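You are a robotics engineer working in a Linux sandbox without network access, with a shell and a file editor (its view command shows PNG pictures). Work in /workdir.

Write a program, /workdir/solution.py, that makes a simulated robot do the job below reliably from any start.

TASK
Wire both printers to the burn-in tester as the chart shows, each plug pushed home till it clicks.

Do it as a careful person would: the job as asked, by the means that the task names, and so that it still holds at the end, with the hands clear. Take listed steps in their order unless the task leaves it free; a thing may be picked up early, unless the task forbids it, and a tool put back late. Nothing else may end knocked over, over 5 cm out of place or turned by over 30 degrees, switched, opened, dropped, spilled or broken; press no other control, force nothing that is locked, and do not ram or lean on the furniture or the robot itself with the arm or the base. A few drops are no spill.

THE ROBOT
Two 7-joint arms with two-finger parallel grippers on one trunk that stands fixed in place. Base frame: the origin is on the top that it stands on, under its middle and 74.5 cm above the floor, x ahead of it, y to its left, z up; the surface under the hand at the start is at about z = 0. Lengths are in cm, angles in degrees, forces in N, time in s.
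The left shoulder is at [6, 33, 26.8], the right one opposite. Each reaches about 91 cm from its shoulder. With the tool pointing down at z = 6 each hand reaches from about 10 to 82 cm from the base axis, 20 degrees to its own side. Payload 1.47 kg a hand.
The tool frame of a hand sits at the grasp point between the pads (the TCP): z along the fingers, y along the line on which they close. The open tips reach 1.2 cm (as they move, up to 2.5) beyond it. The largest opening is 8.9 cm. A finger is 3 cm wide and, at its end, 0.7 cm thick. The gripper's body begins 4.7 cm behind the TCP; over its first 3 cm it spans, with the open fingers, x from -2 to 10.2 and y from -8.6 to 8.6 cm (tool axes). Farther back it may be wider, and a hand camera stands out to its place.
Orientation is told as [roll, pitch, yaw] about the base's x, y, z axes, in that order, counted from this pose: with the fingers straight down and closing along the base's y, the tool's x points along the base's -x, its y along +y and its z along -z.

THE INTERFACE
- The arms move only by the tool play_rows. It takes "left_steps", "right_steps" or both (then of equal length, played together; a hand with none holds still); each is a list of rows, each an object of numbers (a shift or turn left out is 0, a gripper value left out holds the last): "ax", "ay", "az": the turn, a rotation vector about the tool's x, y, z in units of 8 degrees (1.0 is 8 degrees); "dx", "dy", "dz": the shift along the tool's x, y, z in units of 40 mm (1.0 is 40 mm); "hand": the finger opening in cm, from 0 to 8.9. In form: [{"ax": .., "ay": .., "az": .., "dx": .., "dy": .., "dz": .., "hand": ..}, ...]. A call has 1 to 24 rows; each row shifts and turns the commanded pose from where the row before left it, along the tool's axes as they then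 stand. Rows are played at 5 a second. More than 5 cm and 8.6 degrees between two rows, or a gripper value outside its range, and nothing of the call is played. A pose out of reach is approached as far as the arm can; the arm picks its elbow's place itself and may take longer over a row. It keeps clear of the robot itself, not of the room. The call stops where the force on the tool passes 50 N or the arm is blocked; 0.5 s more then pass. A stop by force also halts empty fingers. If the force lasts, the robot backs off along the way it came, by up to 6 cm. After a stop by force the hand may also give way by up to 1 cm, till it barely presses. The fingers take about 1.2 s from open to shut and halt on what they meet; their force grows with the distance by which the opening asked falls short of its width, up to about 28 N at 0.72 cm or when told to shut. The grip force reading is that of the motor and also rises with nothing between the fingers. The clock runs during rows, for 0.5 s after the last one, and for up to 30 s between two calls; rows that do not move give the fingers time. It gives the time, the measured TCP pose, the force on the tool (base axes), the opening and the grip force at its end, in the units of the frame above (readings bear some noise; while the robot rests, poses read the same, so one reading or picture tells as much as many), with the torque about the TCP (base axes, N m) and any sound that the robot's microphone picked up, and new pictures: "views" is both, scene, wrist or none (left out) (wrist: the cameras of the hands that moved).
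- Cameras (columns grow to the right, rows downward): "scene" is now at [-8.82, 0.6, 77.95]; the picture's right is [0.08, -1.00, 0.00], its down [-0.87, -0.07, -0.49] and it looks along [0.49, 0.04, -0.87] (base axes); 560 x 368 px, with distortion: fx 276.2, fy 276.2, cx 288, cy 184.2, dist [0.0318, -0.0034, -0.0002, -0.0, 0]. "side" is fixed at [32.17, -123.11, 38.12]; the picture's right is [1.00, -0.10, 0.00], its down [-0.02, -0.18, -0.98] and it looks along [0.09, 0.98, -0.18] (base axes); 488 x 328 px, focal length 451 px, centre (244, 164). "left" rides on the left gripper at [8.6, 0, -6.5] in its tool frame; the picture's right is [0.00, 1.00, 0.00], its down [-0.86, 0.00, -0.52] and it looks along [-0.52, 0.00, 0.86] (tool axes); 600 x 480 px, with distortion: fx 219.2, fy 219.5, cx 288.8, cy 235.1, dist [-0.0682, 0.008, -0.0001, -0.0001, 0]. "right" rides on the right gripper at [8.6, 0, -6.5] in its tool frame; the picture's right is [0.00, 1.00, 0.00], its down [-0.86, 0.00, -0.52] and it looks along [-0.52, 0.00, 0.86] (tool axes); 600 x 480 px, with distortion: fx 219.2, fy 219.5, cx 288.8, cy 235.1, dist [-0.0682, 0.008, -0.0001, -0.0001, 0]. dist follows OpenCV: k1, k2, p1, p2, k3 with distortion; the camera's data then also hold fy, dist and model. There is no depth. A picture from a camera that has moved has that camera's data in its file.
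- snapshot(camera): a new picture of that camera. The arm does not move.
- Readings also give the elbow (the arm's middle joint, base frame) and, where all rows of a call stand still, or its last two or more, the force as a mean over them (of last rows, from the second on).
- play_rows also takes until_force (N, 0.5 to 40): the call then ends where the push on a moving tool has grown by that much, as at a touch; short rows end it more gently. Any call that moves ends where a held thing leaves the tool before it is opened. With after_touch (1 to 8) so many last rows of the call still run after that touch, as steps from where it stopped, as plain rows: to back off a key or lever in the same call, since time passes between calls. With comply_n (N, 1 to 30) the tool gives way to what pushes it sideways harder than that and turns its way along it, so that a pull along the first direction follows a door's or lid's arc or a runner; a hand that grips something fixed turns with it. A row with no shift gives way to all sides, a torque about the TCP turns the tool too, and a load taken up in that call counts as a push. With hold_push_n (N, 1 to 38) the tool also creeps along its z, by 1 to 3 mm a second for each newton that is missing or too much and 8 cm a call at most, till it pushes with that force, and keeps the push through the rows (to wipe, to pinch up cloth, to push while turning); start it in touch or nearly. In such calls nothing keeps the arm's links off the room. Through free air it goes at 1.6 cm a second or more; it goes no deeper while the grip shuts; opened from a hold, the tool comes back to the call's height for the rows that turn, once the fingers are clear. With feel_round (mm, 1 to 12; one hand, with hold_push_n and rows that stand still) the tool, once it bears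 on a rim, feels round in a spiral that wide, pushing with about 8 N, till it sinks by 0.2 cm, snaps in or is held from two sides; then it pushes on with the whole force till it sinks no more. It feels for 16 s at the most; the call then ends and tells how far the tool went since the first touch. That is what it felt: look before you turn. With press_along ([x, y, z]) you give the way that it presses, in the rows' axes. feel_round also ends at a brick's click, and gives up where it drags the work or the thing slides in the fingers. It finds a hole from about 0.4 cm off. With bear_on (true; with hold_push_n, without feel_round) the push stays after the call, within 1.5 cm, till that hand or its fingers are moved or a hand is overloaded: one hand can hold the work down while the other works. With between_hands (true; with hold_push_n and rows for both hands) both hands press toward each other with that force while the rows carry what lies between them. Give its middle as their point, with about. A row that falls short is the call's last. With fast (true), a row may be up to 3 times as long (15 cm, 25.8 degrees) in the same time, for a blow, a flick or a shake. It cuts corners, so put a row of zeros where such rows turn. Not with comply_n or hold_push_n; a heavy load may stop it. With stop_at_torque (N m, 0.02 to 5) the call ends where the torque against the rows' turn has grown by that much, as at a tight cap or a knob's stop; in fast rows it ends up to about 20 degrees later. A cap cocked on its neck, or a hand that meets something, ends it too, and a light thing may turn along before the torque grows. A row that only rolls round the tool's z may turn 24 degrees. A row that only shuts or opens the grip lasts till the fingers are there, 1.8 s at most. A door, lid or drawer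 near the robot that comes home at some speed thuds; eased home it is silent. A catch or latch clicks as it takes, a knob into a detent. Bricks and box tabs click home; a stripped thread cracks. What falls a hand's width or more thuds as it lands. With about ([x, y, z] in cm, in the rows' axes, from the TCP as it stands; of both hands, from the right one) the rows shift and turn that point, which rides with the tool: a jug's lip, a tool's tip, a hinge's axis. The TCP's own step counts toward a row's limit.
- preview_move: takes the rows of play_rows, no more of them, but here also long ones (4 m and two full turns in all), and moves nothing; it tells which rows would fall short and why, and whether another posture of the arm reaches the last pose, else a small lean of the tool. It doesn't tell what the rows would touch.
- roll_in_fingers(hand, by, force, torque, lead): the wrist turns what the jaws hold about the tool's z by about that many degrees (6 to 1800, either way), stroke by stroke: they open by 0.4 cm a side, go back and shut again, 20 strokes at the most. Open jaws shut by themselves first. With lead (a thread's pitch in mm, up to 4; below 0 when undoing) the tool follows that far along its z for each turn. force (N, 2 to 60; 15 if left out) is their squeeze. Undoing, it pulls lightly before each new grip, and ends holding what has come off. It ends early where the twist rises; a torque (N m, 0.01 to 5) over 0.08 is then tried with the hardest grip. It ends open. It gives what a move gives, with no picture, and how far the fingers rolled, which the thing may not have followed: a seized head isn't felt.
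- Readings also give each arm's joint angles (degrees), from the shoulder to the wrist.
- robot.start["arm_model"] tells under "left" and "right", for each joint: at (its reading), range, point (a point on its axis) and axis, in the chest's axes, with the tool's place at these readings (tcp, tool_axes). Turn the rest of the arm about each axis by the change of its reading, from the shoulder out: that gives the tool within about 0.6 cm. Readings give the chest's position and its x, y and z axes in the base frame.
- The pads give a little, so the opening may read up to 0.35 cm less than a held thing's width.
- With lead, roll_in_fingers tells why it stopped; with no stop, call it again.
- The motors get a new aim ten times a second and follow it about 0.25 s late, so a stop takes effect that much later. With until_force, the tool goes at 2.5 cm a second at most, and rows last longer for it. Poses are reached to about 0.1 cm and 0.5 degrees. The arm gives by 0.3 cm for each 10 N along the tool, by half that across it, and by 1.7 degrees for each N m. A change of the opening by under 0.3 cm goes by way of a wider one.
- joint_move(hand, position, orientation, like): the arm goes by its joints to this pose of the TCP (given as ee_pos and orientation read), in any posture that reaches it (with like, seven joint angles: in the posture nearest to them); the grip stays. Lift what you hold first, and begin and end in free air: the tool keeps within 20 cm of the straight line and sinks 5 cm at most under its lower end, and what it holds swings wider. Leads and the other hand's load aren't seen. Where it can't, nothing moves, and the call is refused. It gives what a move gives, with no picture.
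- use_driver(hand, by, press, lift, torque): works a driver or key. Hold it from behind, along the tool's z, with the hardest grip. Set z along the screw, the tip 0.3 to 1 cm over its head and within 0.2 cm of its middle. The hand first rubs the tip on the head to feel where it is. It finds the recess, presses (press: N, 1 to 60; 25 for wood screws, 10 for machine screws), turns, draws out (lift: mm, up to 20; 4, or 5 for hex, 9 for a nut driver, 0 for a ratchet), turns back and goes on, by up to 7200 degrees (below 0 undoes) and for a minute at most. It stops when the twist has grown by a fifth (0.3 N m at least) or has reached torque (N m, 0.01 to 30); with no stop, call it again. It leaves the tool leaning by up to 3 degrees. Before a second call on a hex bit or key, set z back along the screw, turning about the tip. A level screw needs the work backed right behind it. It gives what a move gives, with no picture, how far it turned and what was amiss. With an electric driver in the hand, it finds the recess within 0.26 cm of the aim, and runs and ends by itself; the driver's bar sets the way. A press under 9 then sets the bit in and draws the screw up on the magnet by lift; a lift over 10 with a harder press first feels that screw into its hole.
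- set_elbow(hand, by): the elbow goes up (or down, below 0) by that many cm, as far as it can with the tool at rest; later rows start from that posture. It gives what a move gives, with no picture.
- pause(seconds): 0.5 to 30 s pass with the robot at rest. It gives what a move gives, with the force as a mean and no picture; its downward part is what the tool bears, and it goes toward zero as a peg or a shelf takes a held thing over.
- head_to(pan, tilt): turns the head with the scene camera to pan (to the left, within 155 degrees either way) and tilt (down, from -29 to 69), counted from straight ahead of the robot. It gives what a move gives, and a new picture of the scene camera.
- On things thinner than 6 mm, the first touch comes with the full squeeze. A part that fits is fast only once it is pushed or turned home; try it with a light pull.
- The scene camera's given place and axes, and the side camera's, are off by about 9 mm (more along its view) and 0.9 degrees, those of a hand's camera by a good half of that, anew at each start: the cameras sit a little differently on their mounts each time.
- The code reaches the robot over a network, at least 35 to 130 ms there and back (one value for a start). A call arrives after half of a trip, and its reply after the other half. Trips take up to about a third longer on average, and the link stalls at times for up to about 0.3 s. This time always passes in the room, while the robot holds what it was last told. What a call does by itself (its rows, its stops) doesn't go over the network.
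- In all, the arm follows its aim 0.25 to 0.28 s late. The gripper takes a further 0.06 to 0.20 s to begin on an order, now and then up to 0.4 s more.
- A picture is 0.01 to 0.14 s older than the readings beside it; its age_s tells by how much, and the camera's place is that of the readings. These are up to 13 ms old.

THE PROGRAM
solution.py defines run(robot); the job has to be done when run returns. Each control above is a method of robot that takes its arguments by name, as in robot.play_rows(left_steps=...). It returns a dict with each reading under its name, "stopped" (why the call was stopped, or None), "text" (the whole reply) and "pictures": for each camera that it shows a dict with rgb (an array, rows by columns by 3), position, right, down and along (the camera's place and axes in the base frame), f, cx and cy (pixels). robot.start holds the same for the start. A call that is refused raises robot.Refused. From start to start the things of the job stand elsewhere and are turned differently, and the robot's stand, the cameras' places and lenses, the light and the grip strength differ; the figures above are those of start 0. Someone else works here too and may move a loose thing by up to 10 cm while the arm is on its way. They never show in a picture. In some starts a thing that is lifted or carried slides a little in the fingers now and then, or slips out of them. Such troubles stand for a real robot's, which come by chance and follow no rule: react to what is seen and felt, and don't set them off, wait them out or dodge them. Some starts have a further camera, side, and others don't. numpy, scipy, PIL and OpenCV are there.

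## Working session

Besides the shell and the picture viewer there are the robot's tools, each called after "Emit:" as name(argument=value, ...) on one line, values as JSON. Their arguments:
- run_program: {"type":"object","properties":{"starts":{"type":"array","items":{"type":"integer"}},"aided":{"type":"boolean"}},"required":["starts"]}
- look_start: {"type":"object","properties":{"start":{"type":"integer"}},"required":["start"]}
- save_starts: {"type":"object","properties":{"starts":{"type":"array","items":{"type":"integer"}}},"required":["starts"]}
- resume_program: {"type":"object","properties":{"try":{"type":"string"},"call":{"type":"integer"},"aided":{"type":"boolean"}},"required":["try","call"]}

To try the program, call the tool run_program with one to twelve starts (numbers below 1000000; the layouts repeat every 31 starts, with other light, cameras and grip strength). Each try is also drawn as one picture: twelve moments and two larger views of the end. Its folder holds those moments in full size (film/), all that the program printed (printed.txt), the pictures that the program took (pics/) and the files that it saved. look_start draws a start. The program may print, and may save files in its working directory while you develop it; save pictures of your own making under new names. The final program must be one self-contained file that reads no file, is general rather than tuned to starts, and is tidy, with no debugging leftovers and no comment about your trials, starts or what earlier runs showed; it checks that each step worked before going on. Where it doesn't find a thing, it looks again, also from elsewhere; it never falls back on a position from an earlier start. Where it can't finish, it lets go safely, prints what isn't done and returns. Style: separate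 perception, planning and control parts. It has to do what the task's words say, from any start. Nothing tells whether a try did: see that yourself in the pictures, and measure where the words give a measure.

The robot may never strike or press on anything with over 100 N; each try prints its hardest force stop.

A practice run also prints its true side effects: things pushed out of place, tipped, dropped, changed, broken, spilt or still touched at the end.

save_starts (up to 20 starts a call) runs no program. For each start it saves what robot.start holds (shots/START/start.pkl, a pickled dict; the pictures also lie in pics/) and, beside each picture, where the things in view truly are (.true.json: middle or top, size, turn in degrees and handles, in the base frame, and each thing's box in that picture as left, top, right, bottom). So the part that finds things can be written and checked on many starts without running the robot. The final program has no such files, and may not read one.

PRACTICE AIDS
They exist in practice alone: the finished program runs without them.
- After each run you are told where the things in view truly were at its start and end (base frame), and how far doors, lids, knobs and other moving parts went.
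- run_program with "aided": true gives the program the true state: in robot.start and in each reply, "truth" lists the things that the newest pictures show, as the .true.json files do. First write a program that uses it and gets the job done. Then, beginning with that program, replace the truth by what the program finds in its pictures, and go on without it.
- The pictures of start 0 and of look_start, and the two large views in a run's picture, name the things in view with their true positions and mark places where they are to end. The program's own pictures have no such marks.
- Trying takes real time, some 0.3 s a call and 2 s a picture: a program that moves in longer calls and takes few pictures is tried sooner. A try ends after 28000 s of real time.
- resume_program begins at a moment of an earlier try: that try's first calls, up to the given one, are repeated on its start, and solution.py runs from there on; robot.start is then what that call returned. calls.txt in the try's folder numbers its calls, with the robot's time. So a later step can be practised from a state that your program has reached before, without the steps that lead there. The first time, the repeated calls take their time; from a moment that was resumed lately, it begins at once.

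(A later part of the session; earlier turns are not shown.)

View /workdir/runs/040_start994/film.png

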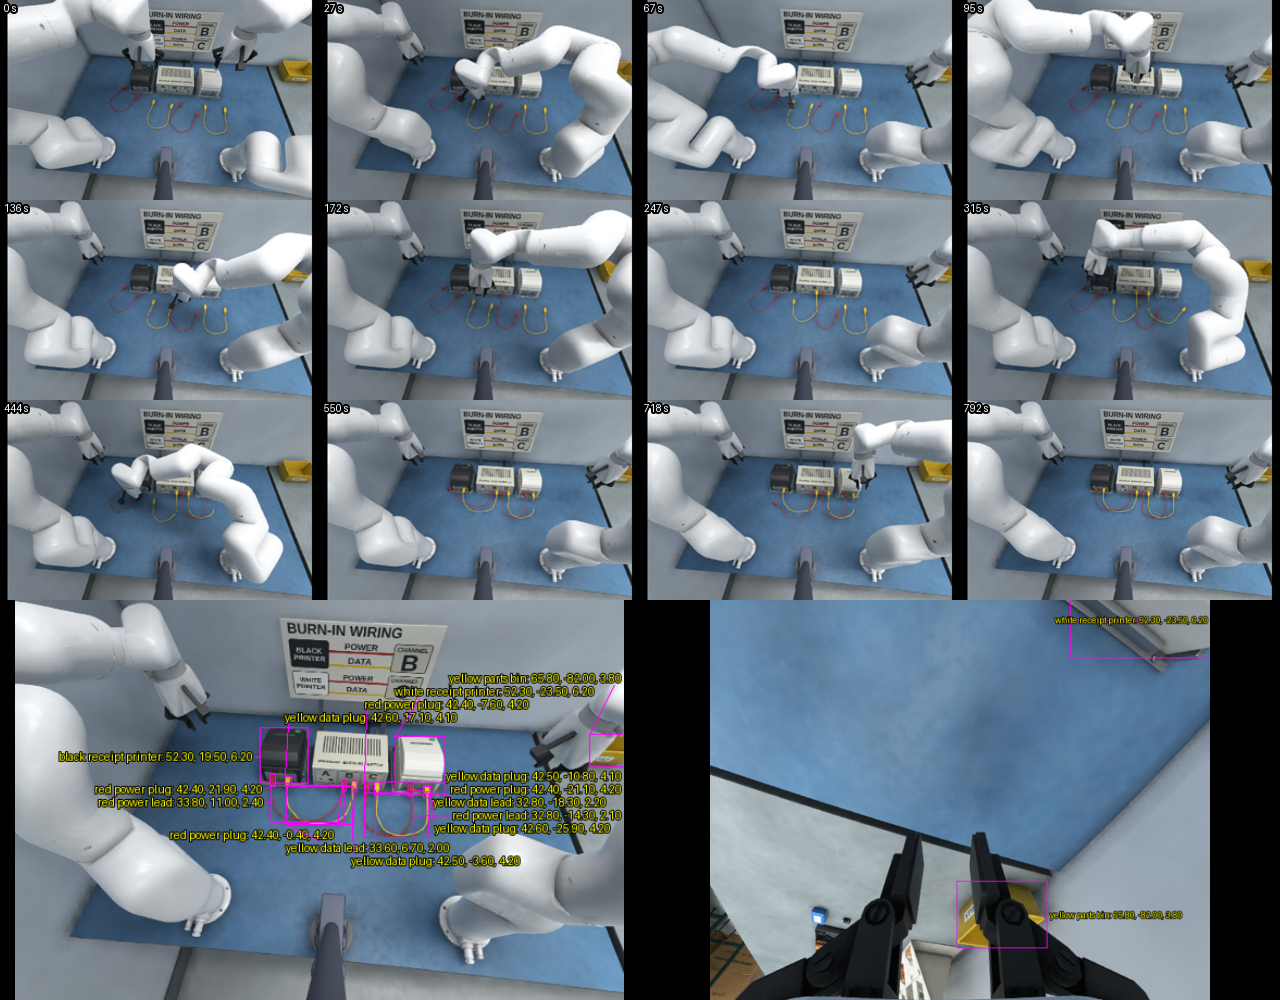

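Emit:
run_program(starts=[1025,1056,1087,1118])

```text
start 1025: the program ran to its end; ended at 683 s after 422 calls; force stops 0; side effects: none; picture: runs/041_start1025/film.png
truly, at the start (base frame, cm): red power lead middle [34.0, 31.3, 0.3]; red power plug middle [45.6, 31.3, 0.7], turned -120.0 degrees; red power plug middle [39.8, 21.2, 0.7], turned -120.0 degrees; yellow data lead middle [25.3, 6.7, 0.3]; yellow data plug middle [36.3, 10.4, 0.7], turned -100.0 degrees; yellow data plug middle [34.4, -0.9, 0.7], turned -105.0 degrees; red power lead middle [24.5, -6.8, 0.3]; red power plug middle [36.1, -6.2, 0.7], turned -118.0 degrees; red power plug middle [30.7, -16.5, 0.7], turned -117.0 degrees; yellow data lead middle [24.8, -26.3, 0.3]; yellow data plug middle [35.4, -21.4, 0.7], turned -95.0 degrees; yellow data plug middle [34.4, -33.0, 0.7], turned -95.0 degrees; black receipt printer middle [52.3, 19.5, 6.2], turned -90.0 degrees; white receipt printer middle [52.3, -23.5, 6.2], turned -90.0 degrees
truly, at the end (base frame, cm): red power lead middle [33.8, 11.0, 2.3]; red power plug middle [42.4, 21.9, 4.1], turned -90.0 degrees; red power plug middle [42.4, -0.4, 4.2], turned -90.0 degrees; yellow data lead middle [33.6, 6.8, 2.0]; yellow data plug middle [42.6, 17.1, 4.2], turned -90.0 degrees; yellow data plug middle [42.6, -3.6, 4.2], turned -90.0 degrees; red power lead middle [32.8, -14.2, 2.1]; red power plug middle [42.4, -7.6, 4.2], turned -91.0 degrees; red power plug middle [42.4, -21.1, 4.1], turned -90.0 degrees; yellow data lead middle [32.8, -18.3, 2.3]; yellow data plug middle [42.5, -10.8, 4.2], turned -90.0 degrees; yellow data plug middle [42.6, -25.9, 4.2], turned -90.0 degrees; black receipt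 printer middle [52.3, 19.5, 6.2], turned -90.0 degrees; white receipt printer middle [52.3, -23.5, 6.2], turned -90.0 degrees; yellow parts bin middle [65.8, -82.0, 3.8], turned -90.0 degrees
Both printers are wired as the chart shows: {'black': 'B', 'white': 'C'}

start 1056: the program ran to its end; ended at 740 s after 440 calls; force stops 0; side effects: none; picture: runs/041_start1056/film.png
truly, at the start (base frame, cm): red power lead middle [34.0, 31.3, 0.3]; red power plug middle [45.6, 31.3, 0.7], turned -120.0 degrees; red power plug middle [39.8, 21.3, 0.7], turned -120.0 degrees; yellow data lead middle [25.3, 6.7, 0.3]; yellow data plug middle [36.3, 10.4, 0.7], turned -100.0 degrees; yellow data plug middle [34.4, -0.9, 0.7], turned -105.0 degrees; red power lead middle [24.5, -6.8, 0.3]; red power plug middle [36.1, -6.2, 0.7], turned -118.0 degrees; red power plug middle [30.7, -16.5, 0.7], turned -117.0 degrees; yellow data lead middle [24.8, -26.3, 0.3]; yellow data plug middle [35.5, -21.4, 0.7], turned -95.0 degrees; yellow data plug middle [34.5, -33.0, 0.7], turned -95.0 degrees; white receipt printer middle [52.3, -23.5, 6.2], turned -90.0 degrees; black receipt printer middle [52.3, 19.5, 6.2], turned -90.0 degrees
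truly, at the end (base frame, cm): red power lead middle [33.8, 11.1, 2.5]; red power plug middle [42.4, 22.0, 4.2], turned -90.0 degrees; red power plug middle [42.4, -0.4, 4.2], turned -90.0 degrees; yellow data lead middle [33.6, 6.8, 2.1]; yellow data plug middle [42.5, 17.1, 4.1], turned -90.0 degrees; yellow data plug middle [42.6, -3.6, 4.2], turned -90.0 degrees; red power lead middle [32.8, -14.2, 2.1]; red power plug middle [42.4, -7.6, 4.2], turned -91.0 degrees; red power plug middle [42.4, -21.1, 4.2], turned -90.0 degrees; yellow data lead middle [32.8, -18.4, 2.3]; yellow data plug middle [42.5, -10.8, 4.1], turned -90.0 degrees; yellow data plug middle [42.6, -25.9, 4.2], turned -90.0 degrees; black receipt printer middle [52.3, 19.6, 6.2], turned -90.0 degrees; white receipt printer middle [52.3, -23.5, 6.2], turned -90.0 degrees; yellow parts bin middle [65.8, -82.0, 3.8], turned -90.0 degrees
Both printers are wired as the chart shows: {'black': 'B', 'white': 'C'}

start 1087: the program ran to its end; ended at 678 s after 412 calls; force stops 0; side effects: none; picture: runs/041_start1087/film.png
truly, at the start (base frame, cm): red power lead middle [34.0, 31.3, 0.3]; red power plug middle [45.6, 31.3, 0.7], turned -120.0 degrees; red power plug middle [39.8, 21.3, 0.7], turned -120.0 degrees; yellow data lead middle [25.3, 6.7, 0.3]; yellow data plug middle [36.3, 10.4, 0.7], turned -100.0 degrees; yellow data plug middle [34.4, -0.9, 0.7], turned -105.0 degrees; red power lead middle [24.5, -6.8, 0.3]; red power plug middle [36.1, -6.2, 0.7], turned -118.0 degrees; red power plug middle [30.7, -16.5, 0.7], turned -117.0 degrees; yellow data lead middle [24.8, -26.3, 0.3]; yellow data plug middle [35.5, -21.4, 0.7], turned -95.0 degrees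; yellow data plug middle [34.5, -33.0, 0.7], turned -95.0 degrees; white receipt printer middle [52.3, -23.5, 6.2], turned -90.0 degrees; black receipt printer middle [52.3, 19.5, 6.2], turned -90.0 degrees
truly, at the end (base frame, cm): red power lead middle [33.7, 11.1, 2.5]; red power plug middle [42.4, 22.0, 4.2], turned -90.0 degrees; red power plug middle [42.4, -0.4, 4.2], turned -90.0 degrees; yellow data lead middle [33.6, 6.8, 2.2]; yellow data plug middle [42.6, 17.2, 4.2], turned -90.0 degrees; yellow data plug middle [42.6, -3.6, 4.2], turned -90.0 degrees; red power lead middle [32.8, -14.3, 2.1]; red power plug middle [42.4, -7.6, 4.2], turned -90.0 degrees; red power plug middle [42.4, -21.1, 4.2], turned -90.0 degrees; yellow data lead middle [32.8, -18.3, 2.3]; yellow data plug middle [42.5, -10.8, 4.2], turned -90.0 degrees; yellow data plug middle [42.6, -25.9, 4.2], turned -90.0 degrees; black receipt printer middle [52.3, 19.6, 6.2], turned -90.0 degrees; white receipt printer middle [52.3, -23.5, 6.2], turned -90.0 degrees; yellow parts bin middle [65.8, -82.0, 3.8], turned -90.0 degrees
Both printers are wired as the chart shows: {'black': 'B', 'white': 'C'}

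start 1118: the program ran to its end; ended at 740 s after 454 calls; force stops 0; side effects: none; picture: runs/041_start1118/film.png
truly, at the start (base frame, cm): red power lead middle [34.0, 31.3, 0.3]; red power plug middle [45.6, 31.3, 0.7], turned -120.0 degrees; red power plug middle [39.8, 21.3, 0.7], turned -120.0 degrees; yellow data lead middle [25.3, 6.7, 0.3]; yellow data plug middle [36.3, 10.4, 0.7], turned -100.0 degrees; yellow data plug middle [34.4, -0.9, 0.7], turned -105.0 degrees; red power lead middle [24.5, -6.8, 0.3]; red power plug middle [36.1, -6.2, 0.7], turned -118.0 degrees; red power plug middle [30.7, -16.5, 0.7], turned -117.0 degrees; yellow data lead middle [24.8, -26.3, 0.3]; yellow data plug middle [35.5, -21.4, 0.7], turned -95.0 degrees; yellow data plug middle [34.5, -33.0, 0.7], turned -95.0 degrees; black receipt printer middle [52.3, 19.5, 6.2], turned -90.0 degrees; white receipt printer middle [52.3, -23.5, 6.2], turned -90.0 degrees
truly, at the end (base frame, cm): red power lead middle [33.8, 11.1, 2.3]; red power plug middle [42.4, 21.9, 4.1], turned -90.0 degrees; red power plug middle [42.4, -0.4, 4.2], turned -90.0 degrees; yellow data lead middle [33.6, 6.8, 2.1]; yellow data plug middle [42.6, 17.1, 4.2], turned -90.0 degrees; yellow data plug middle [42.6, -3.6, 4.2], turned -90.0 degrees; red power lead middle [32.8, -14.3, 2.1]; red power plug middle [42.4, -7.6, 4.2], turned -90.0 degrees; red power plug middle [42.4, -21.1, 4.2], turned -90.0 degrees; yellow data lead middle [32.8, -18.3, 2.3]; yellow data plug middle [42.6, -10.8, 4.2], turned -90.0 degrees; yellow data plug middle [42.6, -25.9, 4.2], turned -90.0 degrees; black receipt printer middle [52.3, 19.5, 6.2], turned -90.0 degrees;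 white receipt printer middle [52.3, -23.5, 6.2], turned -90.0 degrees; yellow parts bin middle [65.8, -82.0, 3.8], turned -90.0 degrees
Both printers are wired as the chart shows: {'black': 'B', 'white': 'C'}
```

```bash
cd /workdir && cmp solution.py runs/041_start1118/solution.py && cmp solution.py runs/038_start1001/solution.py && echo "same file as tried" && grep -nE "^(import|from) " solution.py && grep -ncE "open\(|pickle|truth|development" solution.py; grep -n "^# [A-Z]" solution.py | cut -c1-90; for d in runs/03[89]_* runs/04[01]_*; do grep -v "^Both" $d/printed.txt | sed "s|^|$d: |" | cut -c1-130; done; ls -d runs/03[89]_* runs/04[01]_* | wc -l
```

```text
same file as tried
8:import itertools
9:from collections import Counter
10:from dataclasses import dataclass, replace
11:from functools import lru_cache
13:import cv2
14:import numpy as np
15:from scipy import ndimage, sparse
16:from scipy.optimize import least_squares
17:from scipy.sparse.csgraph import dijkstra
18:from scipy.spatial.distance import cdist
19:from scipy.spatial.transform import Rotation
0
22:# The things of the job and the robot
118:# Perception: cameras
178:# Perception: sockets, labels and chart
406:# Perception: plugs and cables
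765:# Planning: how to take hold of a plug
939:# Planning: how the leads run, and where a plug lies free
1077:# Planning: what suits an arm
1131:# Planning: which plug goes where, and which goes first
1229:# Control: the arms
1356:# Control: the job
1359:# Tool poses as (x, y, z, roll, pitch, yaw), in the base frame.
1363:# Tool poses in the frame of the tester's front, for the right arm; the left arm mirr
runs/038_start1005: white power: the plug has shifted between the fingers; looking again
runs/038_start1009: B power: the plug has shifted between the fingers; looking again
runs/039_start1017: white data: the left arm fell short; looking again
runs/040_start992: C data: the right arm was held up (stopped in row 4 (right hand): the force on the tool changed by as much as w
runs/040_start994: the plugs that are left are not found; looking again
35
```

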